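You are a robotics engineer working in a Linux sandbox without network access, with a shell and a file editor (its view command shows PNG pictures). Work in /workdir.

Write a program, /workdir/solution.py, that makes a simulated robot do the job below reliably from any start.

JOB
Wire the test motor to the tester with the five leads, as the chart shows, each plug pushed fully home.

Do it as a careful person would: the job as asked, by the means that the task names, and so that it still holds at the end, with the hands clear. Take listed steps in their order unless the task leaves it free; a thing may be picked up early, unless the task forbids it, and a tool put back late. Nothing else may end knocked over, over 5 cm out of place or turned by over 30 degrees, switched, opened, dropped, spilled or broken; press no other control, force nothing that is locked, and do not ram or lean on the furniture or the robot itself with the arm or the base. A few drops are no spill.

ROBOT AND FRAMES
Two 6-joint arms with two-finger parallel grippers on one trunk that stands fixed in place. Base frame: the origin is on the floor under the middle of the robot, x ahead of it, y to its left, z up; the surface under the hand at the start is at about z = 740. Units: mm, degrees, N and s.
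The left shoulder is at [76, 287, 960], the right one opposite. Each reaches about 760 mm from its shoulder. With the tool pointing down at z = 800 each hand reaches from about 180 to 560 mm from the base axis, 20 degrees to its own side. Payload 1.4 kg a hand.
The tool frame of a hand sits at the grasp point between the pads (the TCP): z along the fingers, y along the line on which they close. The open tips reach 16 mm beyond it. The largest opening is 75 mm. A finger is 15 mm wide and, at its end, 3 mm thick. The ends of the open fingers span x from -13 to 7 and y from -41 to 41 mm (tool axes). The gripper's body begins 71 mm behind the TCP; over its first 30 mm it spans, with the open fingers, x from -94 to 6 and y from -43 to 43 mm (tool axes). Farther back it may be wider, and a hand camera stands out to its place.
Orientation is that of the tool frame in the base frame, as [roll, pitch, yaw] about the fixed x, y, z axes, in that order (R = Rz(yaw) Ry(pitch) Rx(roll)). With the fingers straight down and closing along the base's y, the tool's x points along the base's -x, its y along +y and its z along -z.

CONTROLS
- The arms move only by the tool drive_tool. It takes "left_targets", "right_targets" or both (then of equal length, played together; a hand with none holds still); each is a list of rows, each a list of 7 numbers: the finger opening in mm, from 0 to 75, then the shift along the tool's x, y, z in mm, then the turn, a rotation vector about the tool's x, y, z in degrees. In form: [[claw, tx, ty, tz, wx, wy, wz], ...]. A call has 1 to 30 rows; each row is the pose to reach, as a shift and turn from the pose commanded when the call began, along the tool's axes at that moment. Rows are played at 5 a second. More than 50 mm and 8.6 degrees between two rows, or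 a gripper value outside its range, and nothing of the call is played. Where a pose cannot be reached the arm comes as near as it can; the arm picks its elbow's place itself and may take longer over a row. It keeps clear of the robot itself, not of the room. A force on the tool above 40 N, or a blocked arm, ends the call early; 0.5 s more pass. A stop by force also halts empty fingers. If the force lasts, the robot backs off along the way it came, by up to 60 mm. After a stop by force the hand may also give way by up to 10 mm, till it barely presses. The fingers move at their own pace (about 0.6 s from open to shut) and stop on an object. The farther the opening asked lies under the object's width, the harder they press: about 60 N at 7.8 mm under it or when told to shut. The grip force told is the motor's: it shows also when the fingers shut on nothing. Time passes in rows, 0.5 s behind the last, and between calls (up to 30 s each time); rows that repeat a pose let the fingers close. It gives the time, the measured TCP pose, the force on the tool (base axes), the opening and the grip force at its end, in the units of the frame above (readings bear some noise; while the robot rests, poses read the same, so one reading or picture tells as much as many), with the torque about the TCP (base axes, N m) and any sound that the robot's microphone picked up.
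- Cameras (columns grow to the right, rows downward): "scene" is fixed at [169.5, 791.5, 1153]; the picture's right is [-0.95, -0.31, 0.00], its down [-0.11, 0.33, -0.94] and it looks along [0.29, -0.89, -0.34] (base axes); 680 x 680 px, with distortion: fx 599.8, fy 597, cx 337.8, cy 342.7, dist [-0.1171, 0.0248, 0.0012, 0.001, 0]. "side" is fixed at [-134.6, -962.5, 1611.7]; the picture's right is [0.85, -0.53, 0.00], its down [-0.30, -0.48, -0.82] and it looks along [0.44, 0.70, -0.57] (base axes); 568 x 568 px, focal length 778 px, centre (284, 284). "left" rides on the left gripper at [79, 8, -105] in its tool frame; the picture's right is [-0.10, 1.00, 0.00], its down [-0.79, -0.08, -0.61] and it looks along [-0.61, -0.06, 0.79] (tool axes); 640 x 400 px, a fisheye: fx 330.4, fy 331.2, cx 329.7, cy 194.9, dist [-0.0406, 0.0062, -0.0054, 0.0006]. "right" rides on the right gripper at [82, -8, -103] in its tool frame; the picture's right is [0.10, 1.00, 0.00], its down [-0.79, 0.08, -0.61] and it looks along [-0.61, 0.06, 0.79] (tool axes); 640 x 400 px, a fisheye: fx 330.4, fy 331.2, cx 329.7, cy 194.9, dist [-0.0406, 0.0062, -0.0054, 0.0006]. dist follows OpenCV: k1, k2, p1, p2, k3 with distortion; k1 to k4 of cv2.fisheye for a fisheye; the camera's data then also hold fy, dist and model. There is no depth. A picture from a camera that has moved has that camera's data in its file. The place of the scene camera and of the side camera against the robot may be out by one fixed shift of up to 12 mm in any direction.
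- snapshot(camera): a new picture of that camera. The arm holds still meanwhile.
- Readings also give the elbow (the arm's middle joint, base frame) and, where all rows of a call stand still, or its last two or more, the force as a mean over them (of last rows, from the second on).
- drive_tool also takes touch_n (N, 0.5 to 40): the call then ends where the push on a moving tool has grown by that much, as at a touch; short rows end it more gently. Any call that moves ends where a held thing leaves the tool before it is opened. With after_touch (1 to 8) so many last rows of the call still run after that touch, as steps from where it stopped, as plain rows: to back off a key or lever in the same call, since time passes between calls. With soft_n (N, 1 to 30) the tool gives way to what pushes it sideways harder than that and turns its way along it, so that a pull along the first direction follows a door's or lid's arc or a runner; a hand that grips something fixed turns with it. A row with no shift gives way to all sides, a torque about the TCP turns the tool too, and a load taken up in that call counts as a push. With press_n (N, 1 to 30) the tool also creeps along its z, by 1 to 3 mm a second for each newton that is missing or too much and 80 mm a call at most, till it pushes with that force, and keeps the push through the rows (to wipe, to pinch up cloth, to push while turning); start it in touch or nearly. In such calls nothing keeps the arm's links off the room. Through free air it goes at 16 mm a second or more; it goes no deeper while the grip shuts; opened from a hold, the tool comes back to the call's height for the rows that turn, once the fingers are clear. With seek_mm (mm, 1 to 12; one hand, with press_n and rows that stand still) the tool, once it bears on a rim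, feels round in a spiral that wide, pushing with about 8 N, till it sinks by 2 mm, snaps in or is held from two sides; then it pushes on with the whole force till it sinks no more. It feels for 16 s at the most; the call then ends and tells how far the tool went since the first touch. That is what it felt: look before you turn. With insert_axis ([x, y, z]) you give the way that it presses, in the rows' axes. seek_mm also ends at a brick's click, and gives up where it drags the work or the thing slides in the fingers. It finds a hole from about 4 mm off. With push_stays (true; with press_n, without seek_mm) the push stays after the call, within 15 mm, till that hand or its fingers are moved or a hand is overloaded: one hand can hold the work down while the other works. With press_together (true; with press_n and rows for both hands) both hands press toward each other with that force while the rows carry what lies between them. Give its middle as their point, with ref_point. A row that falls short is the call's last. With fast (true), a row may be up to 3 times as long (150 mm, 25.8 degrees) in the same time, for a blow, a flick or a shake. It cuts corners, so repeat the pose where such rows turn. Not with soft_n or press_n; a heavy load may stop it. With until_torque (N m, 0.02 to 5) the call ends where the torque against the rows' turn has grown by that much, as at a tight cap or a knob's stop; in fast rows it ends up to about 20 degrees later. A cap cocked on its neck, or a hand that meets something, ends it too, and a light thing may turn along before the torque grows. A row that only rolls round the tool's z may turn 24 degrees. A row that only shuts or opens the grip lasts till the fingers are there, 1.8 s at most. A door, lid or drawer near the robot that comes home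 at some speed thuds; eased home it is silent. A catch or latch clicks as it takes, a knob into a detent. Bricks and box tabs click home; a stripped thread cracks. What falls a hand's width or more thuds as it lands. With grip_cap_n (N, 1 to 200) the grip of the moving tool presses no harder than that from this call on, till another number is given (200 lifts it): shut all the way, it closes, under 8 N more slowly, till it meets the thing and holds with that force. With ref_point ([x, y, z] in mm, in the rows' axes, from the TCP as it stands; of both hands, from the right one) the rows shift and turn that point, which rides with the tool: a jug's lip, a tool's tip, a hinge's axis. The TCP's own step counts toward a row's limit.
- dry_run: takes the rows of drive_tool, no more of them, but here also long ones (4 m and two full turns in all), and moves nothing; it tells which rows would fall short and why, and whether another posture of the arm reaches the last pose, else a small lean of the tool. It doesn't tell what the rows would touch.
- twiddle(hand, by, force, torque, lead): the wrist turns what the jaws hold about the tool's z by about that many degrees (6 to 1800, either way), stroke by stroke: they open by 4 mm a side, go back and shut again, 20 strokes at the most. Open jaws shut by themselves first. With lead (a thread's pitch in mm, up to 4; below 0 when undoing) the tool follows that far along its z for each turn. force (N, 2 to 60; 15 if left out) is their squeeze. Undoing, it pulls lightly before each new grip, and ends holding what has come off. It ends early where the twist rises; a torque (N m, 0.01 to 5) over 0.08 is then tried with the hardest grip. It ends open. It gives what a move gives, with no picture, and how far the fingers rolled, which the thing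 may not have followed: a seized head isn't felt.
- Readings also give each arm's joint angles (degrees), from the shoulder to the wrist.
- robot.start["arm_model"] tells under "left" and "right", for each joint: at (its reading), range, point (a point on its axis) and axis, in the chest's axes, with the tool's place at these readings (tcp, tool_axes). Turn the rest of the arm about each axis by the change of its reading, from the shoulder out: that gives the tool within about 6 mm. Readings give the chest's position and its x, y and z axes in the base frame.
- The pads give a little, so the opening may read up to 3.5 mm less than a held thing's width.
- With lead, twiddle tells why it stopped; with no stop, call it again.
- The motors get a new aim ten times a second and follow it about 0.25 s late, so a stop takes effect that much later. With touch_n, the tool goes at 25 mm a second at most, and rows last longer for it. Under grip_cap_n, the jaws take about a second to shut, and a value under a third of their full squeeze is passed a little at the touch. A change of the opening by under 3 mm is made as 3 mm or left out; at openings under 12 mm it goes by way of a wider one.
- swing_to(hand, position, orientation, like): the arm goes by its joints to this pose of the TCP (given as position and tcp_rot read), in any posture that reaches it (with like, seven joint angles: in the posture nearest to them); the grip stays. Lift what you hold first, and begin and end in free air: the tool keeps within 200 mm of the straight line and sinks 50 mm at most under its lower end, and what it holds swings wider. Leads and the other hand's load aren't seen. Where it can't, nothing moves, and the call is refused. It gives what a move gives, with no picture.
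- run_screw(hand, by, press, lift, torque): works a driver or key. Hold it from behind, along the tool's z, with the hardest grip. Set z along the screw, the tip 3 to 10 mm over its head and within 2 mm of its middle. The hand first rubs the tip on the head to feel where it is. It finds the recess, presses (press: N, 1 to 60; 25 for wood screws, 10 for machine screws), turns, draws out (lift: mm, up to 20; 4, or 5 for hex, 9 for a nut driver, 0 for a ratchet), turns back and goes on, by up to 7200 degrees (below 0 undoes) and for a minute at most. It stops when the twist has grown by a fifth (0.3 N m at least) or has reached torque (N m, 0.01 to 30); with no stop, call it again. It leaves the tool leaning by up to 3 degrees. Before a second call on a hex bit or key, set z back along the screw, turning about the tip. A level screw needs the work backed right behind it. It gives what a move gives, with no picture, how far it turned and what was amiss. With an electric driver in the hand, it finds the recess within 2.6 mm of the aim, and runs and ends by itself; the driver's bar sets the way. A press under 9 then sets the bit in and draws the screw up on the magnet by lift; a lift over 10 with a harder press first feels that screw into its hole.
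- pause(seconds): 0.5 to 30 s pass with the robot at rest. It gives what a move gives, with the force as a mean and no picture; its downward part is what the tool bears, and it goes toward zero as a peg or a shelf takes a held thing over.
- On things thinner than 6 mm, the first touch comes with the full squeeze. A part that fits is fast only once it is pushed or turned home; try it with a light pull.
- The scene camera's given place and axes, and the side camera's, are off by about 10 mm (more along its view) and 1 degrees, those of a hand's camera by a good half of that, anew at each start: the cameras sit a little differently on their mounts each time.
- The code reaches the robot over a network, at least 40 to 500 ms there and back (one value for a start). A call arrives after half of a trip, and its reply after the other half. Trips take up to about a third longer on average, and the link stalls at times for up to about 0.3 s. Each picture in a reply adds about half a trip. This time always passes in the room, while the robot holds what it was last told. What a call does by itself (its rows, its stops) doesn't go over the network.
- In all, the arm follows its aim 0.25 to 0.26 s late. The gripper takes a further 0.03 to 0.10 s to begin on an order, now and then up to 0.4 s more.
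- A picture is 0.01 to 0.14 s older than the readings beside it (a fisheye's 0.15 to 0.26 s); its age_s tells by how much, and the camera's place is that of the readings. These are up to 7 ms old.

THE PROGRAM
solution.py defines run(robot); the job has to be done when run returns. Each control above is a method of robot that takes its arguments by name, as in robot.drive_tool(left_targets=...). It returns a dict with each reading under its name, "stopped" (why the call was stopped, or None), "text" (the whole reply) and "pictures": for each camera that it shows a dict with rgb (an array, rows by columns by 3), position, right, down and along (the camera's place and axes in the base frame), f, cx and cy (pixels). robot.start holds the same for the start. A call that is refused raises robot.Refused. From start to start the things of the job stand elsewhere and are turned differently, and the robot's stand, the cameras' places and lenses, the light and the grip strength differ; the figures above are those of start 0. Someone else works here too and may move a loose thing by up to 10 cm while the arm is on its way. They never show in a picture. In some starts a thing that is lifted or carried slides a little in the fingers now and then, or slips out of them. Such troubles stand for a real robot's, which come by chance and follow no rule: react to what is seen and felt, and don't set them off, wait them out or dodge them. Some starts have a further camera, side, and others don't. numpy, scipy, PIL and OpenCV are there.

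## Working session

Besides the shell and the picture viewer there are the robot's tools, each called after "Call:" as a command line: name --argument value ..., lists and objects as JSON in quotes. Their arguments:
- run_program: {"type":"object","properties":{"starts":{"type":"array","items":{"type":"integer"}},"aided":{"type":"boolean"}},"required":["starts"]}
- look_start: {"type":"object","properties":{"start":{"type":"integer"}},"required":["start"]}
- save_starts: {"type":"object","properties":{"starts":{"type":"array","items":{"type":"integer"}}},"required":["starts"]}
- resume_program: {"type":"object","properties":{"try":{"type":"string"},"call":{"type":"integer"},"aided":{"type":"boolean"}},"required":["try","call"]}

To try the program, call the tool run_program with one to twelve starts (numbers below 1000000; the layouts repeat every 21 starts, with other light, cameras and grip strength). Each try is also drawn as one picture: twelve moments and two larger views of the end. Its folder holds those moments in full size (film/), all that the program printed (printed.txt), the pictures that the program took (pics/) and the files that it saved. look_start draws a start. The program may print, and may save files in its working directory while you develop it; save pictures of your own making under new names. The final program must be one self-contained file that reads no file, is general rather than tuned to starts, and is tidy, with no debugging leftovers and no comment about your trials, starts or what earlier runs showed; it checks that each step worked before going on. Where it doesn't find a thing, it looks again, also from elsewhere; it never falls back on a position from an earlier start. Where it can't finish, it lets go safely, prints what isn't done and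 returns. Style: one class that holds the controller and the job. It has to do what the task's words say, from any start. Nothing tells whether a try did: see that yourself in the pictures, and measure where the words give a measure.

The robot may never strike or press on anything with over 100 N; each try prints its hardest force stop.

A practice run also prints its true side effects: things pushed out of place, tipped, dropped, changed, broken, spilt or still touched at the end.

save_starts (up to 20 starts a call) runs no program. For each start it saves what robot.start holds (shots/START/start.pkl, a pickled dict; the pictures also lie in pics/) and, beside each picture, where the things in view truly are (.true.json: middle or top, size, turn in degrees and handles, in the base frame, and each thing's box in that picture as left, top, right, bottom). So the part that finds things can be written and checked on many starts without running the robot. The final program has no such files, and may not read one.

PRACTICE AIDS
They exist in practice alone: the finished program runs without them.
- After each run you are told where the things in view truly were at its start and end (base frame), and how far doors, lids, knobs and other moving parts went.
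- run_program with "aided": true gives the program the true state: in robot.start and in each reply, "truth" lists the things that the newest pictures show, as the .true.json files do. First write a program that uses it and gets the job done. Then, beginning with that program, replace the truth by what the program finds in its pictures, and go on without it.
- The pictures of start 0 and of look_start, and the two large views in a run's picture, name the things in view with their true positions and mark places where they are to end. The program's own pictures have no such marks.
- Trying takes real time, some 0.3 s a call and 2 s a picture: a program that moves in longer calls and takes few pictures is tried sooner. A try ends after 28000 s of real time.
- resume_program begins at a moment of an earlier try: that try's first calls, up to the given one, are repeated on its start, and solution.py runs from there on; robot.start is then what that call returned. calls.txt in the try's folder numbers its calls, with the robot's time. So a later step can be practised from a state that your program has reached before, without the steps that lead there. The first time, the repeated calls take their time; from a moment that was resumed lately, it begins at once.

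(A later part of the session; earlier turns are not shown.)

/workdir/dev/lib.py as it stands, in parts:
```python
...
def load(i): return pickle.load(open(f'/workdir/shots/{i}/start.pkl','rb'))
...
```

```bash
cd /workdir && sed -n 1,255p dev/p_job.py
```

```text
    # ------------------------------------------------------------------ survey

    def within_reach(self, hand, pose):
        """The pose, drawn towards the shoulder as far as the arm needs."""
        towards = self.unit(np.array([76, 287 if hand == "left" else -287, pose[1][2]]) - pose[1])
        nearer = ((pose[0], pose[1] + step * towards) for step in range(0, 161, 20))
        return next((pose for pose in nearer if self.margin(hand, pose) > 6), None)

    def visit(self, hand, pose, gap):
        """Take a hand to a viewpoint, or as near as it gets, and return its picture."""
        self.opening[hand], pose = gap, self.within_reach(hand, pose)
        if pose:
            self.travel(hand, pose)
        return self.look(hand)

    def viewpoint(self, hand, offset, yaw, tilt):
        """A pose before the tester for the left hand, or its mirror image before the motor for the right."""
        panel, side = ("tester", 1) if hand == "left" else ("motor", -1)
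        return self.tool(side * yaw, tilt), self.panels[panel][1] + np.multiply(offset, [1, side, 1])

    def find_panels(self):
        """Find both rows of sockets roughly; returns the pictures that showed them."""
        shown = []
        for x, y in ((300, 0), (300, 110), (300, -110), (370, 0), (260, 50)):
            places = {"left": (x, y + 130, 925.0), "right": (x, y - 190, 925.0)}
            order = self.HANDS if y >= 0 else self.HANDS[::-1]
            views = {hand: self.visit(hand, (self.tool(0, 45), np.array(places[hand])), 0) for hand in order}
            for panel, hand in zip(self.PANELS * 2, self.HANDS + self.HANDS[::-1]):
                pose = panel not in self.panels and self.find_panel(views[hand], panel)
                if pose:
                    self.panels[panel] = pose
                    self.sight(views[hand], [panel], 20, 3)
            shown += views.values()
            if len(self.panels) == 2:
                return shown
        raise Unfinished("the sockets of the tester and the motor were not found")

    def survey(self):
        """Calibrate hands and arms, find the panels and copy their labels."""
        for hand in self.HANDS:
            view = self.view(hand, self.robot.start["pictures"][hand])
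            self.balance(view)
            self.calibrate_mount(view)
        views = self.find_panels()
        for offset, yaw, tilt, reach in (((-75, 0, 110), 0, 30, 30), ((-140, 0, 160), 0, 20, 18),
                                         ((-120, 130, 70), -35, 38, 18), ((-50, 0, 62), 0, 50, 14)):
            for hand, panel in zip(self.HANDS, self.PANELS):
                views.append(self.visit(hand, self.viewpoint(hand, offset, yaw, tilt), 75))
                self.sight(views[-1], [panel], reach, 3)
            self.calibrate_arms(views)
        for view in views:
            self.sight(view, [self.PANELS[view.hand == "left"]], 30, 5)
        self.calibrate_arms(views)
        for view in views:
            self.sight(view, self.PANELS, 8, 3)
        self.calibrate_arms(views)
        for view in views[::-1]:
            panel = self.PANELS[self.HANDS.index(view.hand)]
            if sum(key[0] == panel for key in view.marks) >= 3:
                self.copy_labels(view, panel)
        self.note("survey", [len(v.marks) for v in views], ["%.1f" % np.abs(self.mark_misses(v)).max(initial=0) for v in views],
                  *[(p[1][:2], round(self.heading(p), 1)) for p in self.panels.values()], self.stand_edge)
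        if len(self.labels) < 10:
            raise Unfinished("the sockets could not be measured")

    def study_chart(self):
        """Look at the chart with the fingers open and shut, so that they hide none of it."""
        for offset, yaw, tilt in (((-100, 0, 200), -15, 62), ((-140, 40, 170), -20, 66), ((-80, -20, 230), -10, 55)):
            for hand in self.HANDS:
                views = [self.visit(hand, self.viewpoint(hand, offset, yaw, tilt), 75)]
                self.grip(hand, 0)
                self.chart = self.read_chart(views + [self.look(hand)])
                if self.chart:
                    return
        raise Unfinished("the chart could not be read")

    # ------------------------------------------------------------------ finding and taking plugs

    def vacant(self, colour):
        return [key for key in self.chart[colour] if key not in self.filled]

    def loose_plugs(self, view, colour):
        """Plugs of a colour that a picture shows lying on the bench, as (quality, pose); a clear one rates about 2.5."""
        plugs, seated = [], [self.socket(*key) - [15, 0, 0] for key in self.filled if self.filled[key] == colour]
        for likeness, plug in self.lying_plugs(view, colour):
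            score, plug = self.search_plug(view, colour, plug, range(-4, 5), range(-2, 3), [0], yaws=range(-8, 9, 4))
            plug, found = self.fit_plug(view, colour, plug, (2, 1, 1, 1, 4))
            level = self.on_level(view, self.project(view, plug[1]), self.SOCKET_Z)
            doubts = sum(name == colour and np.linalg.norm(plug[1] - place) < 25 for name, place in self.phantoms)
            quality = likeness + score + found - 0.25 * doubts - (np.linalg.norm(plug[1] - self.camera(view)[1]) - 350) / 800
            if quality > 1.5 and all(np.linalg.norm(level - seat) > 22 for seat in seated):
                plugs.append((quality, self.facing(view, colour, plug)))
        return plugs

    def facing(self, view, colour, plug):
        """The plug's pose, turned round if the cable shows at its front."""
        return (plug[0] @ self.frame(180), plug[1]) if self.cable_lead(view, colour, plug) < -10 else plug

    def scan(self, first, thorough):
        """Look over the bench for loose plugs, as (colour, pose): for all of them if thorough, else for some."""
        found = {colour: [] for colour in self.chart if self.vacant(colour)}
        clutter = {colour: [np.zeros((0, 2))] for colour in self.COLOURS}
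        for offset, tilt, gap in self.OVERVIEWS:
            for hand in sorted(self.HANDS, key=lambda hand: hand != first):
                view = self.visit(hand, self.viewpoint(hand, offset, 0, tilt), gap)
                for colour, plugs in found.items():
                    merged = []
                    for quality, plug in sorted(plugs + self.loose_plugs(view, colour), key=lambda entry: -entry[0]):
                        if all(np.linalg.norm(plug[1] - other[1]) > 45 for _, other in merged):
                            merged.append((quality, plug))
                    found[colour] = merged[:len(self.vacant(colour))]
                for colour, points in clutter.items():
                    spots = self.on_level(view, np.argwhere(self.mask(view.rgb, colour))[:, ::-1], self.TABLE + 3)
                    points.append(spots[np.linalg.norm(spots - self.camera(view)[1], axis=1) < 440, :2])
            sure = [(colour, plug) for colour, plugs in found.items() for quality, plug in plugs if quality > 2.1]
            if len(sure) >= (10 - len(self.filled) if thorough else 1):
                break
        self.clutter = {colour: np.unique(np.round(np.vstack(points) / 4), axis=0) * 4 for colour, points in clutter.items()}
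        self.note("scan", *["%s %.2f %s" % (c, q, self.describe(c, p)) for c, plugs in found.items() for q, p in plugs])
        return [(colour, plug) for colour, plugs in found.items() for _, plug in plugs] if thorough or not sure else sure

    def park(self, hand):
        pose = self.tool(0, 10), np.array([260, 480 if hand == "left" else -480, 960.0])
        if np.linalg.norm(self.pose(hand)[1] - pose[1]) > 30:
            self.travel(hand, pose)

    def spot_plug(self, hand, colour, expected):
        """Measure from close by the plug that lies about where one is expected; None if there is none."""
        view = self.look(hand)
        score, plug = self.search_plug(view, colour, expected, np.arange(-27, 28, 1.5), range(-16, 17), [0], yaws=range(-20, 21, 5))
        plug, found = self.fit_plug(view, colour, plug, (5, 3, 3, 1, 4), (3, 3, 2, 2))
        self.note("spot %.2f %.2f %.0f" % (score, found, self.cable_lead(view, colour, plug)), self.describe(colour, plug))
        if score < 0.42 or found < 0.35:
            self.phantoms.append((colour, expected[1]))
            return None
        plug = self.facing(view, colour, plug)
        return self.frame(self.heading(plug)), self.on_level(view, self.project(view, plug[1]), self.LYING_Z)

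    def approach(self, hand, pose):
        """Bring the hand to a pose closely enough for the fingers to come down on both sides of a plug."""
        goal = pose
        for _ in range(3):
            self.ease(hand, goal)
            miss = self.twist(self.pose(hand), pose)
            if abs(miss[:3] @ pose[0][:, 1]) < 1.7 and np.linalg.norm(miss[:2]) < 4:
                break
            goal = self.shifted(goal, 0.5 * miss)

    def touch_down(self, hand, pose):
        """Lower the hand till the bench bears it; tells how far above the pose that is."""
        for height in np.arange(1.5, -13, -3):
            self.ease(hand, self.raised(pose, height), 5)
            if self.state[hand + "_wrist_force"][2] > 2.5:
                break
        self.note("down", height, self.twist(pose, self.pose(hand)), self.state[hand + "_wrist_force"])
        return self.pose(hand)[1][2] - pose[1][2]

    def take(self, hand, colour, plug, grasp):
        """From above a plug just spotted, close the fingers on it and lift it; returns its pose in the tool frame, or None."""
        ray = plug[1] - self.compose(self.pose(hand), self.mount[hand])[1]
        pose = self.grasp_pose(plug, grasp)
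        self.approach(hand, self.raised(pose, 17))
        sunk = min(self.touch_down(hand, pose) - self.TOUCH, 1)
        plug = plug[0], plug[1] + ray * sunk / ray[2]
        if abs(sunk / ray[2]) * np.linalg.norm(ray[:2]) > 4:
            self.ease(hand, self.raised(pose, sunk + 8))
            pose = self.grasp_pose(plug, grasp)
            self.approach(hand, self.raised(pose, 8))
            self.touch_down(hand, pose)
        self.grip(hand, 0)
        held = self.gripped(self.pose(hand), plug)
        self.note("gap", self.state[hand + "_finger_gap"], self.describe_held(held))
        if not self.holding(hand):
            self.grip(hand, grasp.gap)
            held = None
        self.ease(hand, self.raised(pose, self.HOVER))
        return held

    def gripped(self, tool, plug):
        """A plug's pose in the tool frame once the pads have centred and straightened it."""
        R, p = self.compose(self.inverse(tool), plug)
        axis = self.unit(R[:, 0] * [1, 0, 1])
        return np.c_[axis, [0, 1, 0], np.cross(axis, [0, 1, 0])], p * [1, 0, 1]

    def follow_plug(self, view, task, refine=False):
        """Measure the plug in the fingers anew if it has slid; tells whether it still sits well enough for its socket."""
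        colour, plug = task.colour, self.compose(view.tool, task.held)
        if refine:
            plug = self.search_plug(view, colour, plug, [0], (-0.7, 0, 0.7), np.arange(-4, 4.1, 0.5))[1]
            plug = self.fit_plug(view, colour, plug, (2.5, 0.7, 1.5, 0.6, 1.5))[0]
        stayed = self.search_plug(view, colour, plug, [0], (-0.4, 0, 0.4), (-0.4, 0, 0.4))[0]
        slid, other = self.search_plug(view, colour, plug, (-6, 0, 6), (-0.7, 0, 0.7), np.arange(-9, 9.1, 0.6), range(-8, 21, 2))
        if slid > stayed + 0.09 + 0.01 * self.failures[task.key]:
            plug = self.fit_plug(view, colour, other, (3, 0.7, 1.5, 2, 1.5))[0]
        task.held = self.compose(self.inverse(view.tool), plug)
        self.note("held %.2f %.2f" % (stayed, slid), self.describe_held(task.held), only=refine or slid > stayed + 0.07)
        R, p = self.compose(self.inverse(self.ready()), task.held)
        room = self.clearance([self.at_socket(task.key, task.held, (self.PIN, 0, 0))], 12)[0]
        return self.holding(task.hand) and slid > 0.33 and abs(self.turned(R)[1]) < 5.5 and p[2] > -4.8 and room > -4

    def holding(self, hand):
        return self.GRIP_GAP[0] < self.state[hand + "_finger_gap"] < self.GRIP_GAP[1]

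    def lay_down(self, hand, held, pose):
        self.travel(hand, self.raised(pose, self.HOVER), held)
        self.ease(hand, self.raised(pose, 6), 6)
        self.touch_down(hand, pose)
        self.grip(hand, 26)
        self.ease(hand, self.raised(pose, self.HOVER))

    def rake(self, colour, plug):
        """Draw a plug away from the robot's stand under the fingertips; returns the hand that was used, or None."""
        plan = self.rake_plan(plug)
        if not plan:
            return None
        hand, poses = plan
        self.note("RAKE", colour, hand, poses[1][1])
        self.park(self.other(hand))
        self.opening[hand] = 14
        self.travel(hand, (poses[0][0], poses[0][1] + [25, 0, 15]))
        self.realign(hand)
        plug = self.spot_plug(hand, colour, plug)
        plan = plug and self.rake_plan(plug)
        if plan and plan[0] == hand:
            start, over, end = plan[1]
            self.ease(hand, start)
            self.ease(hand, self.raised(over, -4), 6)
            self.note("over", self.twist(over, self.pose(hand)))
            self.glide(hand, (self.aim[hand][0], self.aim[hand][1] + end[1] - over[1]), 6)
            self.note("raked", self.twist(end, self.pose(hand)))
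            self.ease(hand, self.raised(end, self.HOVER))
        return hand

    # ------------------------------------------------------------------ plugging in

    def new_task(self, hand, colour, key, held):
        """A plug on its way into a socket; bias is the hand's error as seen, lead what its commands have to add."""
        known = [place for place in self.biases if place[0] == hand]
        nearest = min(known, key=lambda place: np.linalg.norm(self.socket(*place[1]) - self.socket(*key)), default=None)
        bias = self.biases.get(nearest, np.zeros(6))
        return SimpleNamespace(hand=hand, colour=colour, key=key, held=held, bias=bias, lead=np.zeros(6))

    def tool_pose(self, task):
        return self.shifted(self.pose(task.hand), task.bias)

    def tip(self, task):
        """The held plug's tip from its socket's mouth, in the panel's axes."""
        R, p = self.compose(self.tool_pose(task), task.held)
        return (p + (self.HALF + self.PIN) * R[:, 0] - self.socket(*task.key)) @ self.panels[task.key[0]][0]

    def sight_panel(self, task, reach):
        """Take a picture and let the panel's marks correct where the hand is thought to be."""
        view = self.look(task.hand)
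        view.tool = self.tool_pose(task)
```

```bash
cd /workdir && sed -n 256,480p dev/p_job.py; cat dev/dbg.py dev/exp.py dev/build.sh dev/brief.sh
```

```text
        if any(self.locate(view, task.key[0], wider, task.held) for wider in (reach, 20)):
            self.locate(view, task.key[0], 5, task.held)
            task.bias = self.biases[task.hand, task.key] = self.twist(self.pose(task.hand), view.tool)
        return view

    def sight_plug(self, task, reach):
        """Measure hand and plug before the socket; tells whether the plug still sits well enough in the fingers."""
        view = self.sight_panel(task, reach)
        self.note("sight", len(view.marks), task.key in view.marks, "tip", self.tip(task), "bias", task.bias,
                  self.describe(task.colour, self.compose(view.tool, task.held)))
        return self.follow_plug(view, task)

    def aim_turns(self, task, offset):
        return self.turns_to(task.hand, self.shifted(self.at_socket(task.key, task.held, offset), task.lead - task.bias))

    def run_up(self, task, offset):
        """Come up to the socket from behind, each joint turning one way only, so that friction acts alike every time."""
        turns = self.aim_turns(task, offset)
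        run = turns - self.aim_turns(task, offset - [15, 0, 0])
        drag, run = np.sign(run) * self.FRICTION, np.sign(run) * np.maximum(np.abs(run), 1)
        back = self.moved(task.hand, turns - run - drag)
        forth = [self.moved(task.hand, turns - run * share + drag) for share in (0.8, 0.6, 0.4, 0.2, 0, 0, 0)]
        self.drive(task.hand, self.line(self.aim[task.hand], back, 12) + [back] * 2 + forth)

    def press(self, task, side, stages, step, hold=1):
        """Push the plug through stages of (depth, force); the soft joints are commanded past by what the force bends them."""
        hand, rows = task.hand, [self.aim[task.hand]]
        drag = np.sign(self.aim_turns(task, [-3, *side]) - self.aim_turns(task, [-18, *side])) * self.FRICTION
        for depth, force in stages:
            turns, push = self.aim_turns(task, [depth, *side]), force * self.panels[task.key[0]][0][:, 0]
            (R, _), jacobian = self.chain(hand, self.joints(hand) + turns)
            lever = R @ (task.held[1] + (self.HALF + self.PIN) * task.held[0][:, 0])
            torques = np.degrees(jacobian[:3]).T @ push + jacobian[3:].T @ np.cross(lever, push)
            rows += self.line(rows[-1], self.moved(hand, turns + drag + torques / self.STIFFNESS), step)
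        self.drive(hand, rows[1:] + rows[-1:] * hold)
        self.note("press", stages[-1], "tip", self.tip(task), "SNAP" * self.snapped)
        return self.tip(task)

    def relax(self, hand):
        """Take the load off the arm, leaving the hand where it is."""
        if np.linalg.norm(self.aim[hand][1] - self.reading(hand)[1]) > 1:
            self.glide(hand, self.reading(hand), 30)

    def find_hole(self, task):
        """Line the pin up by sight and feel for the hole; tells whether the pin went in."""
        for probe in self.PROBES:
            offset = np.array([-3, probe[0], probe[1] + 0.3])
            for _ in range(4):
                self.run_up(task, offset)
                if not self.sight_plug(task, 8):
                    return False
                miss = self.tip(task) - offset
                if np.hypot(*miss[1:]) < 0.8 and abs(miss[0]) < 3:
                    break
                task.lead += 0.8 * self.twist(self.tool_pose(task), self.at_socket(task.key, task.held, offset))
            touch = self.press(task, offset[1:], ((3, 1), (6, 3.5)), 5.5)[0]
            depth = self.press(task, offset[1:], ((8, 5), (12, 8)), 8, 2)[0]
            if depth > 7 and depth - touch > 4.5 or depth > 13 or self.snapped:
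                return True
            self.relax(task.hand)
        return False

    def push_home(self, task, forces):
        """One firm push along the line that the pin has taken."""
        tip = self.tip(task)
        self.press(task, tip[1:] + [0, 1], [(min(tip[0] + force / 4, 22), force) for force in forces], 45, 3)
        self.relax(task.hand)

    def seated_plug(self, task):
        """Stand back from a socket and measure its plug: (gap to the panel, pose), or None if there is none."""
        R, mouth = self.panels[task.key[0]][0], self.socket(*task.key)
        tool = self.tool(self.heading((R, mouth)), 20)
        back = tool, mouth + R @ [-38, 0, 45] - tool @ self.FINGERTIP
        task.held = None
        if np.linalg.norm(self.pose(task.hand)[1] - back[1]) > 75 or self.pose(task.hand)[1][2] > back[1][2] - 25:
            self.travel(task.hand, back)
        else:
            self.glide(task.hand, self.moved(task.hand, self.turns_to(task.hand, back)), 14)
            self.drive(task.hand, [self.aim[task.hand]])
        view, home = self.sight_panel(task, 10), (R, mouth - self.HALF * R[:, 0])
        score, plug = self.search_plug(view, task.colour, home, np.arange(-16, 3.1, 0.5), (-0.7, 0, 0.7), [0])
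        plug = self.fit_plug(view, task.colour, plug, (2, 0.5, 0.3, 0.5, 1))[0]
        gap = (home[1] - plug[1]) @ R[:, 0]
        self.note("seat", task.key, len(view.marks), "%.2f" % score, gap, self.describe(task.colour, plug))
        return (gap * (len(view.marks) >= 3), plug) if score > 0.42 else None

    def secure(self, task):
        """See that a socket's plug is fully home, and take hold again to push it there if it is not; tells whether it is."""
        for attempt in range(4):
            seen = self.seated_plug(task)
            if not seen:
                del self.filled[task.key]
                return False
            gap, plug = seen
            if gap < 2.7 or attempt == 3:
                return gap < 2.7
            self.realign(task.hand)
            task.lead = np.zeros(6)
            for rise in (17, 17, -1):
                pose = self.at_socket(task.key, self.ready(), (self.PIN - gap, 0, rise))
                self.ease(task.hand, self.shifted(pose, -task.bias), 6)
            self.grip(task.hand, 0)
            if self.holding(task.hand):
                task.held = self.gripped(self.tool_pose(task), plug)
                self.push_home(task, (2, 4, 8, 12, 16, 20, 24, 24 + 2 * attempt))
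            self.grip(task.hand, 26)

    def insert(self, task):
        """Carry a held plug to its socket and push it in; tells whether it went in."""
        self.travel(task.hand, self.at_socket(task.key, task.held, (-25, 0, 3)), task.held)
        self.realign(task.hand)
        self.snapped = False
        if self.sight_plug(task, 12) and self.find_hole(task):
            self.push_home(task, (12, 16, 20, 24))
            if self.snapped or self.tip(task)[0] > 7:
                return True
        R, p = self.pose(task.hand)
        self.ease(task.hand, (R, p - [28 + max(self.tip(task)[0], -28), 0, 0]))
        return self.tip(task)[0] > 5

    # ------------------------------------------------------------------ the job

    def other(self, hand):
        return self.HANDS[hand == "left"]

    def destination(self, colour, plug, plugs):
        """The socket for a plug: of a lead's two loose ends, the one on the tester's side goes to the tester."""
        keys = self.vacant(colour)
        sides = [other[1][1] for name, other in plugs if name == colour and other is not plug]
        divide = sides[0] if sides else np.mean([self.socket(*key)[1] for key in keys])
        return max(keys, key=lambda key: np.sign(plug[1][1] - divide) * self.socket(*key)[1])

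    def nearness(self, plug):
        """How far a plug lies from the bench under the sockets, where plugged leads would cover it."""
        local = np.array([(plug[1] - p) @ R for R, p in self.panels.values()])
        return np.hypot(np.maximum(-62 - local[:, 0], 0), np.maximum(np.abs(local[:, 1]) - 135, 0)).min()

    def plan(self, colour, plug, key, others):
        """How to go on with a plug: straight to its socket if that can be done, else to a better place on the bench."""
        direct = self.direct_plan(colour, plug, key)
        blocking = self.nearness(plug) == 0 and any(self.nearness(other) == 0 for other in others)
        if direct and not blocking and self.failures[key] % 3 != 2:
            return direct
        return self.shift_plan(colour, plug, key, others) or direct

    def work_on(self, colour, plug, key, others):
        """Plug one end in, or else move it to where that can be done next; returns the hand that was used, or None."""
        hand = None
        for _ in range(4):
            plan = self.plan(colour, plug, key, others)
            if not plan:
                self.failures[key] += 1
                return self.rake(colour, plug) or hand
            hand, grasp = plan.hand, plan.grasp
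            self.note("PLAN", colour, key, hand, vars(grasp), plan.spot and (plan.spot[1], self.heading(plan.spot)))
            self.park(self.other(hand))
            self.opening[hand] = grasp.gap
            self.travel(hand, self.raised(self.grasp_pose(plug, grasp), self.HOVER))
            self.realign(hand)
            expected, plug = plug, self.spot_plug(hand, colour, plug)
            if not plug:
                break
            pose, change = self.grasp_pose(plug, grasp), self.twist(expected, plug)
            if (np.linalg.norm(change[:3]) < 18 and abs(change[5]) < 12 and self.margin(hand, pose) > 1
                    and self.clearance([pose], grasp.gap)[0] > -6):
                if self.carry(plan, colour, plug, key):
                    return hand
                break
        self.failures[key] += 1
        return hand

    def carry(self, plan, colour, plug, key):
        """Take the plug under the hand and bring it where the plan says; tells whether it got there."""
        hand, grasp = plan.hand, plan.grasp
        held = self.take(hand, colour, plug, grasp)
        if not held:
            return False
        if plan.spot:
            self.lay_down(hand, held, self.grasp_pose(plan.spot, grasp))
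            self.failures[key] += self.failures[key] % 3 == 2
            return True
        task = self.new_task(hand, colour, key, held)
        if self.follow_plug(self.look(hand), task, True) and self.insert(task):
            self.relax(hand)
            self.grip(hand, 26)
            self.filled[key] = colour
            self.secure(task)
        elif self.state[hand + "_finger_gap"] > 2:
            self.lay_down(hand, held, self.grasp_pose(plug, grasp))
        return key in self.filled

    def inspect(self):
        """Look at every plug once more, and push home any that has come loose; returns the sockets that are not done."""
        hand, undone = None, [key for keys in self.chart.values() for key in keys]
        for key in sorted(self.filled, key=lambda key: self.socket(*key)[1]):
            if not hand or self.socket_margin(hand, key) < 20:
                hand = max(self.HANDS, key=lambda hand: self.socket_margin(hand, key))
                self.park(self.other(hand))
                self.opening[hand] = 26
            if self.secure(self.new_task(hand, self.filled[key], key, None)):
                undone.remove(key)
        self.park(hand or "left")
        return undone

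    def wire(self, hand="left"):
        """Plug in one end after another; returns the sockets that are not done."""
        thorough = True
        for _ in range(45):
            if len(self.filled) == 10:
                undone = self.inspect()
                if len(self.filled) == 10:
                    return undone
            self.note("MARK", hand)
            plugs = self.scan(hand, thorough)
            jobs = [(colour, plug, self.destination(colour, plug, plugs)) for colour, plug in plugs]
            jobs.sort(key=lambda job: (self.failures[job[2]] // 3, job[1][1][0] > self.front() - self.BRINK, self.nearness(job[1])))
            used = None
            for colour, plug, key in jobs:
                used = self.failures[key] < 12 and self.work_on(colour, plug, key, [p for _, p in plugs if p is not plug])
                if used:
                    break
            if thorough and not used:
                break
            hand, thorough = used or hand, not used or self.failures[key] > 2
        return self.inspect()


import pickle, time, copy, glob
np.set_printoptions(precision=1, suppress=True, linewidth=170)
A = np.array
class Spy:
    def __init__(s, robot):
        s.r = robot; s.start = robot.start; s.Refused = robot.Refused; s.n = 0; s.log = []; s.truth = robot.start.get('truth'); s.w = None; s.ck = {}
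    def __getattr__(s, name):
        def call(**k):
            if s.w is not None: aim = copy.deepcopy(s.w.aim)
            r = getattr(s.r, name)(**k); s.n += 1
            if 'truth' in r and r['truth']: s.truth = r['truth']
            s.log.append((s.n, name, k, {a: b for a, b in r.items() if a != 'pictures'}, aim if s.w is not None else None))
            return r
        return call
    def mark(s, tag, quiet=False, **extra):
        d = {k: v for k, v in s.w.__dict__.items() if k not in ('robot', 'sightings') and not callable(v)}
        d['state'] = {k: v for k, v in d['state'].items() if k != 'pictures'}
        s.ck[s.n] = pickle.dumps((d, extra)); quiet or print('MARK', s.n, tag)
    def restore(s, run, n):
        d, extra = pickle.loads(pickle.load(open('/workdir/runs/%s/ck.pkl' % run, 'rb'))[n])
        w = Wiring.__new__(Wiring); w.__dict__.update(d); w.robot = s; w.sightings = []; s.w = w; s.n = n
        return w, extra
    def plug(s, colour, near):
        if not s.truth: return None
        T = s.truth['things'] if isinstance(s.truth, dict) else s.truth
        ts = [t for t in T if t['name'] == colour + ' plug']
        if not ts: return None
        t = min(ts, key=lambda t: np.linalg.norm(np.array(t['centre']) - near))
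        return t['centre'], t['tilt']
    def save(s):
        pickle.dump(s.log, open('log.pkl', 'wb')); pickle.dump(s.ck, open('ck.pkl', 'wb'))
def st(w, h, tag=''):
    r = w.state; R, p = w.reading(h)
    print(' #%d %s %s t=%.0f read' % (w.robot.n, tag, h[0], r['time_s']), p, 'aim-read', w.aim[h][1] - p, 'F', r.get(h + '_mean force', r[h + '_wrist_force']), 'gap', r[h + '_finger_gap'], (r['stopped'] or '')[:60], r.get('sound') or '')
def ang(R):
    a = R[:, 0]; return np.degrees([np.arctan2(a[1], a[0]), np.arcsin(a[2])])
LOG=[]
def _note(self,*a,only=True):
    if not only: return
    r=self.robot if hasattr(self,'robot') else None
    if not isinstance(r,Spy): return
    if a[0]=='MARK': r.mark('',hand=a[1],quiet=True)
    f=lambda x: '%.1f'%x if isinstance(x,float) else str({k:(round(float(v),1)) for k,v in x.items()}) if isinstance(x,dict) else str(x)
    import re
    LOG.append(re.sub(r' +',' ',re.sub(r"np.float64|array|'[a-z]+': |stopped in |; the commanded.*|\(the readings.*|[',]",'','#%d '%r.n+' '.join(f(x) for x in a))))
    open('notes.txt','a').write(LOG[-1]+'\n')
def _describe(self,colour,plug):
    t=self.robot.plug(colour,plug[1]) if isinstance(getattr(self,'robot',None),Spy) else None
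    c=plug[1]+2*plug[0][:,0]; a=ang(plug[0])
    return '(%.0f %.0f %.0f y%.0f p%.1f)'%(*c,*a)+(' T(%.0f %.0f %.0f t%d)'%(*t[0],t[1]) if t else '')
def _dheld(self,held):
    F=self.tool(0,38).T; return '%s %s'%(F.T@(held[1]-self.FINGERTIP),ang(F.T@held[0]))
Wiring.note=_note; Wiring.describe=_describe; Wiring.describe_held=_dheld
def run(robot):
    robot=Spy(robot); w=Wiring(robot); robot.w=w
    try:
        w.survey()
        w.study_chart(); w.note(w.chart.items(),[m.round(2).tolist() for m in w.match])
        print('undone',w.wire(),dict(w.failures))
    except Unfinished as e: print(e)
    finally:
        print(len(w.filled),'filled'); robot.save()
#!/bin/bash
cd /workdir/dev
cat core.py p_chart.py p_plan.py p_job.py dbg.py > full.py
cat full.py ${1:-exp.py} > ../solution.py
python3 -c "import full"
#!/bin/bash
# brief.sh RUN [from to [pattern]]
f=$(ls -d /workdir/runs/$1* | tail -1)/notes.txt
awk -v a=${2:-0} -v b=${3:-99999} '{n=substr($1,2)+0} n>=a&&n<=b' $f | grep -E "${4:-PLAN|RAKE|STOP|seat|travel|REFUS|survey}" | grep -v "the arm was blocked" | sed 's/ (right hand)//; s/ (left hand)//; s/the force on the tool passed its limit/force/; s/\.0\b//g' | cut -c1-${W:-130}
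```

```bash
cd /workdir && W=170 dev/brief.sh 025_start2 235 285 . | head -50; cat dev/e_push.py; cat dev/t22.py; ls cks | head -30
```

```text
#238 scan brown 2.59 (355 228 746 y97 p0.2) T(353 228 747 t90) red 2.68 (260 135 746 y89 p0) T(257 134 747 t90) red 2.51 (279 -340 746 y-150 p0.2) T(273 -343 747 t90) yel
#238 PLAN yellow (tester 4) right {0 38 0 0 -7.4 23 28.6 1.2} None
#242 spot 0.75 0.79 60 (298 120 750 y80 p1) T(289 109 746 t90)
#242 PLAN yellow (tester 4) right {0 38 0 0 -7.4 23 28.5 1.2} None
#245 spot 0.74 0.86 66 (298 122 750 y79 p0.2) T(289 109 746 t90)
#247 down 1.5 [ 1.1 0.4 6.3 0.2 -0.1 -0.1] [-2.4 -2.7 6.5]
#248 gap 11.5 [5.6 0. 0.6] [ 0. -0.5]
#250 held 0.72 0.76 [-0.8 0.5 4. ] [1.5 0. ]
#253 sight 8 True tip [-30.6 2.3 6.6] bias [-5.9 -2.1 -1.8 -0.5 -0.2 -0.7] (381 -100 792 y1 p0.2) T(374 -103 792 t91)
#255 sight 8 True tip [ 1.2 0. -0.6] bias [-2.1 -1.4 -1.9 -0.4 -0.3 0.1] (413 -102 784 y1 p0.2) T(402 -106 785 t91)
#257 sight 8 True tip [-6.1 -0.5 -0.1] bias [-2. -1.6 -1.9 -0.4 -0.4 0.1] (405 -102 785 y0 p-0.2) T(395 -106 786 t90)
#259 sight 8 True tip [-3.4 -0.1 0.6] bias [-1.9 -1.5 -2.1 -0.4 -0.4 0.1] (408 -102 786 y1 p0.1) T(397 -106 786 t91)
#260 press (6 3.5) tip [ 5.6 0.7 -0.4] 
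#261 press (12 8) tip [11.8 0.5 -0. ] 
#262 press ((17.81171626459431) 24) tip [16.8 -0.4 2.4] 
#268 seat (tester 4) 8 0.74 9.2 (418 -102 785 y1 p0.1) T(410 -104 784 t92)
#274 press ((12.78169868722263) 24) tip [16.5 0.2 3.3] SNAP
#278 seat (tester 4) 8 0.76 1.4 (426 -102 785 y0 p0.1) T(419 -105 785 t90)
#278 MARK right
#282 scan brown 2.43 (355 228 746 y97 p0.1) T(353 228 747 t90) red 2.68 (260 136 746 y89 p-0) T(257 134 747 t90) red 2.46 (282 -339 746 y-148 p0.1) T(273 -343 747 t90) ye
#282 PLAN red (motor 3) right {180 -10 0 0 0 23 26.4 5.2} (([ 309.4 -368. 746.5]) (-117.82118875327274))

def ff(w,task,offset,force,pitch=0,yaw=0):
    hand=task.hand; push=force*w.panels[task.key[0]][0][:,0]
    turns=w.aim_turns(task,offset,pitch,yaw)
    (R,_),J=w.chain(hand,w.joints(hand)+turns)
    lever=R@(task.held[1]+31*task.held[0][:,0])
    tq=np.degrees(J[:3]).T@push+J[3:].T@np.cross(lever,push)
    return w.moved(hand,turns+task.drag*(force>0)+tq/w.STIFFNESS)
def rep(w,task,tag):
    w.look(task.hand); r=w.state
    print(tag,'t',r['time_s'],'tip',w.tip(task),r.get('heard'),(r['stopped'] or '')[:50],'F',r[task.hand+'_wrist_force'],w.describe(task.colour,w.compose(w.shifted(w.pose(task.hand),task.bias),task.held)))
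def run(robot):
    robot=Spy(robot); d,e=pickle.load(open('/workdir/cks/021_49.pkl','rb'))
    w=Wiring.__new__(Wiring); w.__dict__.update(d); w.robot=robot; robot.w=w; robot.n=49; w.sightings=[]
    task=e['task']; o=e['offset'].copy(); o[0]=18; h=task.hand
    rep(w,task,'start')
    for f,hold,pitch in ((18,3,0),(22,3,0),(22,3,2),(22,3,-2),(26,3,0)):
        up=[x for x in (5,9,13,17,21,25) if x<f]
        path=[ff(w,task,o,x,pitch) for x in up+[f]*hold]
        if f==18: path=path[2:]
        ok=w.drive(h,path); rep(w,task,'hold %d %d'%(f,pitch))
        if ok: w.drive(h,[ff(w,task,o,x,pitch) for x in up[::-1]+[0,0]]); rep(w,task,'down')
        if w.snapped: break
    w.grip(h,26); rep(w,task,'open')
from off import *
import re
np.set_printoptions(precision=1,suppress=True)
for run in sys.argv[1:]:
    d=sorted(glob.glob('/workdir/runs/%s*'%run))[-1]; log={e[0]:e for e in pickle.load(open(d+'/log.pkl','rb'))}
    w=mk(load(int(d.split('start')[-1])),'full')
    for l in open(d+'/notes.txt'):
        t=l.split(); n=int(t[0][1:])
        if t[1]=='PLAN': colour,key,hand=t[2],t[3][1]+t[4][0],t[5]
        if t[1]=='sight': n0=n; R0=None
        if t[1]=='press' and '(12 8)' in l and float(re.search(r'tip \[ ?([-\d.]+)',l).group(1))>11.5:
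            r=log[n][3]; w.state=log[n0-1][3]; R0,p0=w.reading(hand); w.state=r; R,p=w.reading(hand); e=w.turns(hand,log[n+1][4][hand])
            T=r['truth']; T=T['things'] if isinstance(T,dict) else T
            x=min([q for q in T if q['name']==colour+' plug'],key=lambda q:np.linalg.norm(np.subtract(q['centre'],r[hand+'_position'])))
            F=-np.array(r[hand+'_mean force']); M=-np.array(r[hand+'_torque'])*1000; F0=np.array(log[n0-1][3][hand+'_wrist_force'])
            lever=R@(w.ready()[1]+31*w.ready()[0][:,0]); Mt=M-np.cross(lever,F)
            print(run[-2:],n,hand[0],key,'T%d'%(x['centre'][0]%100),'F',F,'Mtip',Mt/100,'rot',w.turned(R@R0.T),'dp',p-p0,'q',w.joints(hand).astype(int))
021_468.pkl
021_49.pkl
021_503.pkl
held.pkl
rows.pkl
v021.pkl
```

```bash
cd /workdir && python3 dev/t22.py 025_start2 025_start14 2>&1 | cut -c1-190 | head -50
```

```text
t2 134 r m1 T13 F [ 9.1 -0.   0.8] Mtip [0.  0.5 0.4] rot [ 0.2 -0.3 -0.2] dp [16.3  0.   0.5] q [ 12  14 141 -11  98   9]
t2 165 r t2 T13 F [9.  1.2 0. ] Mtip [-1.6  2.6 -0.8] rot [ 0.1  0.  -0.4] dp [17.6  2.  -0.3] q [ 45  35 106  10 117  38]
t2 208 r m4 T13 F [ 6.7 -0.   2.1] Mtip [-0.3 -0.2 -0.2] rot [-0.2 -0.7 -0.7] dp [17.  -0.5  0.7] q [-14  16 140 -11  82 -12]
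t2 261 r t4 T10 F [11.   1.8  1.4] Mtip [-2.6  8.4 -2.5] rot [ 0.5 -0.2 -0. ] dp [14.9  1.  -1.1] q [ 34  25 123   0 111  29]
t2 315 r m3 T13 F [10.   0.2  0.2] Mtip [-0.2  0.8  0.1] rot [-0.3 -0.9  0.2] dp [17.6  1.1  0. ] q [ -5  15 143 -14  88  -5]
t2 444 r t3 T9 F [13.   2.2 -0.4] Mtip [-3.1  8.6  0.5] rot [ 0.3 -0.1 -0.3] dp [15.3  0.8 -0.9] q [ 40  30 116   3 114  33]
t2 483 r m0 T9 F [ 5.  -0.2  4.9] Mtip [0.1 0.5 0.2] rot [0.5 0.  0.5] dp [15.8  0.5  0.5] q [ 20  16 139  -9 102  15]
t2 655 r t0 T1 F [10.9  2.6 -1.4] Mtip [-0.4 -0.  -0.6] rot [-0.8 -0.5 -0.3] dp [15.6  0.3  3.6] q [ 53  48  81  26 122  46]
t2 662 r t0 T1 F [10.8  2.3 -1.5] Mtip [-0.2  0.4 -0.5] rot [-0.4 -0.4 -0.1] dp [15.2  0.5  3.7] q [ 53  47  82  25 122  46]
t2 667 r t0 T1 F [10.   1.8 -0.6] Mtip [ 0.1  0.6 -0.5] rot [-0.4 -0.3 -0.3] dp [15.2 -0.1  3.1] q [ 53  47  82  25 122  46]
t2 678 r t0 T1 F [ 9.5  1.2 -0.8] Mtip [-0.   0.4  0.2] rot [-0.1 -0.6  0.1] dp [17.   2.9  5. ] q [ 53  48  81  26 122  46]
t2 751 l t0 T13 F [ 9.1 -1.2  0. ] Mtip [0.2 0.5 0.3] rot [0.1 0.1 0.1] dp [15.3  0.4  0.8] q [ 39  26 122   0 113  30]
14 52 r m0 T13 F [10.3  0.8 -0.4] Mtip [-0.2  0.8 -0.2] rot [ 0.1 -0.3  0.2] dp [17.4  0.4  2.2] q [ 22  33 110   0 103  15]
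14 81 r t1 T12 F [12.9  3.9 -0.1] Mtip [-6.7  9.4 -2.6] rot [ 0.3 -0.4 -0.2] dp [18.9 -0.5  0. ] q [ 44  65  50  36 116  36]
14 217 r m1 T13 F [9.  0.5 0.4] Mtip [ 0.1  0.1 -0.3] rot [ 0.1 -0.5  0.2] dp [17.5 -0.2  0.6] q [ 16  31 115  -4 100  11]
14 322 l t0 T14 F [10.9 -1.6  0.3] Mtip [-0.   1.5  0.9] rot [-0.1  0.2 -0.3] dp [13.6 -0.1  0.8] q [ 24  37 103   6 104  23]
14 351 r m4 T14 F [11.2  0.1 -1.1] Mtip [0.1 0.9 0.1] rot [-0.2 -0.3 -0.3] dp [17.6  0.8  1.3] q [ -3  30 117  -4  88  -5]
14 378 r t4 T12 F [13.2  3.4  0.9] Mtip [-5.4 12.2 -4.5] rot [ 0.4 -0.3  0.2] dp [19.5 -0.5 -1.1] q [ 32  44  91  12 109  24]
14 417 r m2 T13 F [ 8.1 -0.   0.4] Mtip [ 0.2 -0.5  0.4] rot [ 0.1 -0.7  0.2] dp [16.1 -0.3  1.3] q [  9  29 120  -8  95   4]
14 448 r m3 T13 F [ 7.9 -0.3  1.9] Mtip [0.3 0.4 0.6] rot [ 0.3 -1.1  0.5] dp [16.8 -0.9 -0.5] q [  2  29 120  -8  91   0]
14 480 r t3 T12 F [13.6  3.6  0.3] Mtip [-5.2 11.5 -4.2] rot [ 0.2 -0.7 -0.3] dp [17.9  0.2  0.9] q [ 37  49  81  18 112  29]
```

```bash
cd /workdir && for r in 025_start2 025_start14; do W=110 dev/brief.sh $r 0 9999 "PLAN.*None|down| gap |held|seat" | awk '/PLAN/{p=$3" "$4" "$5" "$6} /down/{d=$0} / gap /{g=$0} /held/{h=$0} /seat/{if(h!=""){print p, "|", d, "|", g, "|", h, "|", $7,$8; h=""}}' | sed 's/#[0-9]* //g' | cut -c1-200; done
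```

```text
brown (motor 1) right | down 1.5 [-2.9 0.1 2.9 -0.2 0.5 0.1] [-1.4 0.4 6.8] | gap 11.5 [9.8 0. 2.8] [0. 1.9] | held 0.60 0.62 [12.4 1. 2.1] [1.2 1.3] | -1.3 (430
green (tester 2) right | down 1.5 [ 2.5 1.2 6.2 0.4 -0.5 -0. ] [-1.4 -2.4 3.5] | gap 11.5 [5.4 0. 1. ] [ 0. -0.5] | held 0.64 0.66 [1.1 0.6 4.5] [ 1.6 -0.3] | 6.2 (420
green (motor 4) right | down 1.5 [-2.5 0.6 1.9 0.2 0.6 0.1] [0.2 1.7 5.1] | gap 11.5 [11. 0. 4.2] [0. 0.1] | held 0.63 0.63 [12.3 0.8 4.2] [0.7 0.2] | 0 (430
yellow (tester 4) right | down 1.5 [ 1.1 0.4 6.3 0.2 -0.1 -0.1] [-2.4 -2.7 6.5] | gap 11.5 [5.6 0. 0.6] [ 0. -0.5] | held 0.72 0.76 [-0.8 0.5 4. ] [1.5 0. ] | 9.2 (418
red (motor 3) right | down 1.5 [-3.1 0.6 1.6 0.2 0.7 0. ] [-0.4 -0.4 3.4] | gap 11.5 [10.7 0. 4.1] [ 0. -0.3] | held 0.73 0.73 [11.3 0.8 4.5] [0.7 0.1] | 0.4 (429
red (tester 3) right | down 1.5 [ 0.7 0.8 7.5 0.3 -0.1 -0. ] [-1 -4.1 7.1] | gap 11.5 [ 6.2 0. -0. ] [ 0. -0.4] | held 0.71 0.75 [-0.1 0.9 3.3] [ 1. -0.3] | 10.3 (417
blue (motor 0) right | down 1.5 [-1.7 1.1 1.2 0.1 0.3 0.1] [-1.5 2.6 6.3] | gap 11.5 [13.1 0. 4. ] [ 0. -0.1] | held 0.73 0.73 [13.9 1.1 3.6] [0.5 0.2] | 4.8 (423
brown (tester 0) right | down -1.5 [ 2.8 4.4 10.4 1.1 -0.6 0.1] [0.7 -0.9 4.8] | gap 11.5 [ 2.4 0. -3.1] [ 0. -1.2] | held 0.54 0.63 [-1.5 0.8 2.2] [ 1.5 -1.1] | -3 (428
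brown (tester 0) left | down 1.5 [-0.3 -0.5 2.7 -0.2 -0.3 -0. ] [-1.6 0.3 3.7] | gap 11.5 [7.2 0. 3.3] [ 0. -0.6] | held 0.64 0.64 [ 8.4 -0.3 4.1] [-0.7 -1.3] | 0.8 (424
blue (motor 0) right | down 1.5 [-2.4 0.2 0.8 0.2 -0.2 -0.1] [-1.1 0.7 4.6] | gap 11.4 [12.7 0. 4.3] [0. 0.] | held 0.75 0.75 [14.8 0.4 4.2] [-0.7 -0.1] | -0.6 (527
blue (tester 1) right | down 1.5 [ 0.2 -0.1 5.4 0.1 -0. -0.1] [-0.4 -3.1 7.2] | gap 11.4 [6. 0. 2.1] [ 0. -0.3] | held 0.69 0.71 [2.6 0.4 3.6] [ 0.2 -0.6] | 10.9 (518
brown (motor 1) right | down 1.5 [-0.6 -0.8 1.6 0. 0.2 0.1] [0.2 0.2 4.3] | gap 11.4 [10.7 0. 4.2] [ 0. -0.] | held 0.63 0.63 [11.8 0.5 4.3] [-0.3 -0.2] | -1.4 (528
brown (tester 0) left | down 1.5 [-0.5 0.2 2. -0. 0. -0. ] [-1.3 0.1 2.6] | gap 11.4 [9.3 0. 4. ] [ 0. -0.2] | held 0.61 0.62 [12.2 -0.7 4.4] [-1.6 -0.2] | 1.2 (528
green (motor 4) right | down -1.5 [ 0.4 -0.8 2.2 0.1 0.1 -0.1] [-2.4 1.7 2.8] | gap 11.4 [8.9 0. 4. ] [ 0. -0.] | held 0.62 0.61 [8.2 0.6 4. ] [-0.6 -0.1] | -1.1 (526
yellow (tester 4) right | down 1.5 [ 1.3 -0.6 6. -0. -0. -0.1] [-0.8 -1.7 5.7] | gap 11.4 [7.6 0. 1.5] [ 0. -0.1] | held 0.71 0.75 [2.1 0.6 4.2] [-0.1 0.3] | 9.1 (519
yellow (motor 2) right | down 1.5 [-0.6 0.3 1. 0.1 0. 0.1] [-1.1 1.6 5.6] | gap 11.4 [12.2 0. 3.9] [ 0. -0.] | held 0.76 0.76 [13. 0.5 4.4] [-0.9 -0.4] | 0.1 (526
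red (motor 3) right | down 1.5 [-1.5 -1.3 0.9 -0.2 0.2 -0. ] [-1 -0.3 4.5] | gap 11.4 [12.3 0. 4.1] [ 0. -0.1] | held 0.74 0.74 [14.1 0.3 3.6] [-0.2 -0.5] | 0 (525
red (tester 3) right | down 1.5 [ 0.5 -1.2 7.2 -0.3 0.1 -0.2] [-1.6 -1.2 6.5] | gap 11.4 [7.7 0. 0.3] [ 0. -0.] | held 0.73 0.74 [1.6 0.5 4.1] [ 0. -0.2] | 9.8 (519
```

```bash
cd /workdir && ls runs/025_start14/ runs/025_start14/film | head -40; python3 -c "
import json,glob
f=sorted(glob.glob('shots/14/pics/*scene*.true.json'))[0]
d=json.load(open(f)); T=d['things'] if isinstance(d,dict) else d
for t in T:
    if 'plug' not in t['name'] and 'lead' not in t['name']: print(str(t)[:330])
"; cat dev/zoom.py
```

```text
runs/025_start14/:
calls.txt
ck.pkl
film
film.png
log.pkl
notes.txt
pics
printed.txt
solution.py

runs/025_start14/film:
00_0s.png
01_40s.png
02_83s.png
03_125s.png
04_184s.png
05_264s.png
06_331s.png
07_454s.png
08_623s.png
09_773s.png
10_907s.png
11_1023s.png
from off import *
import os
# zoom.py RUN cols zoom w h cx cy n...   (crop of the picture turned upright; n = my call number)
def files(run):
    d=sorted(glob.glob('/workdir/runs/%s*'%run))[-1]
    log=pickle.load(open(d+'/log.pkl','rb'))
    fs=sorted([f for f in glob.glob(d+'/pics/*.png') if int(os.path.basename(f).split('_')[0])>0],key=lambda f:int(os.path.basename(f).split('_')[0]))
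    ns=[e[0] for e in log if e[1]=='snapshot']
    return dict(zip(ns,fs[-len(ns):] if len(fs)>len(ns) else fs))
if __name__=='__main__':
    F=files(sys.argv[1]); cols=int(sys.argv[2]); z=float(sys.argv[3]); W,H,cx,cy=map(int,sys.argv[4:8]); ims=[]; L=[]
    for n in sys.argv[8:]:
        f=F[int(n)]; im=cv2.imread(f)[::-1,::-1]
        off=(-8 if 'left' in f else 28)
        im=(255*(im/255.)**.75).astype(np.uint8); ims.append(crop(im,cx+off,cy,W,H,z)); L.append('#'+n+os.path.basename(f)[3:-4])
    mont(ims,'/workdir/view/a.png',cols,1,L)
```

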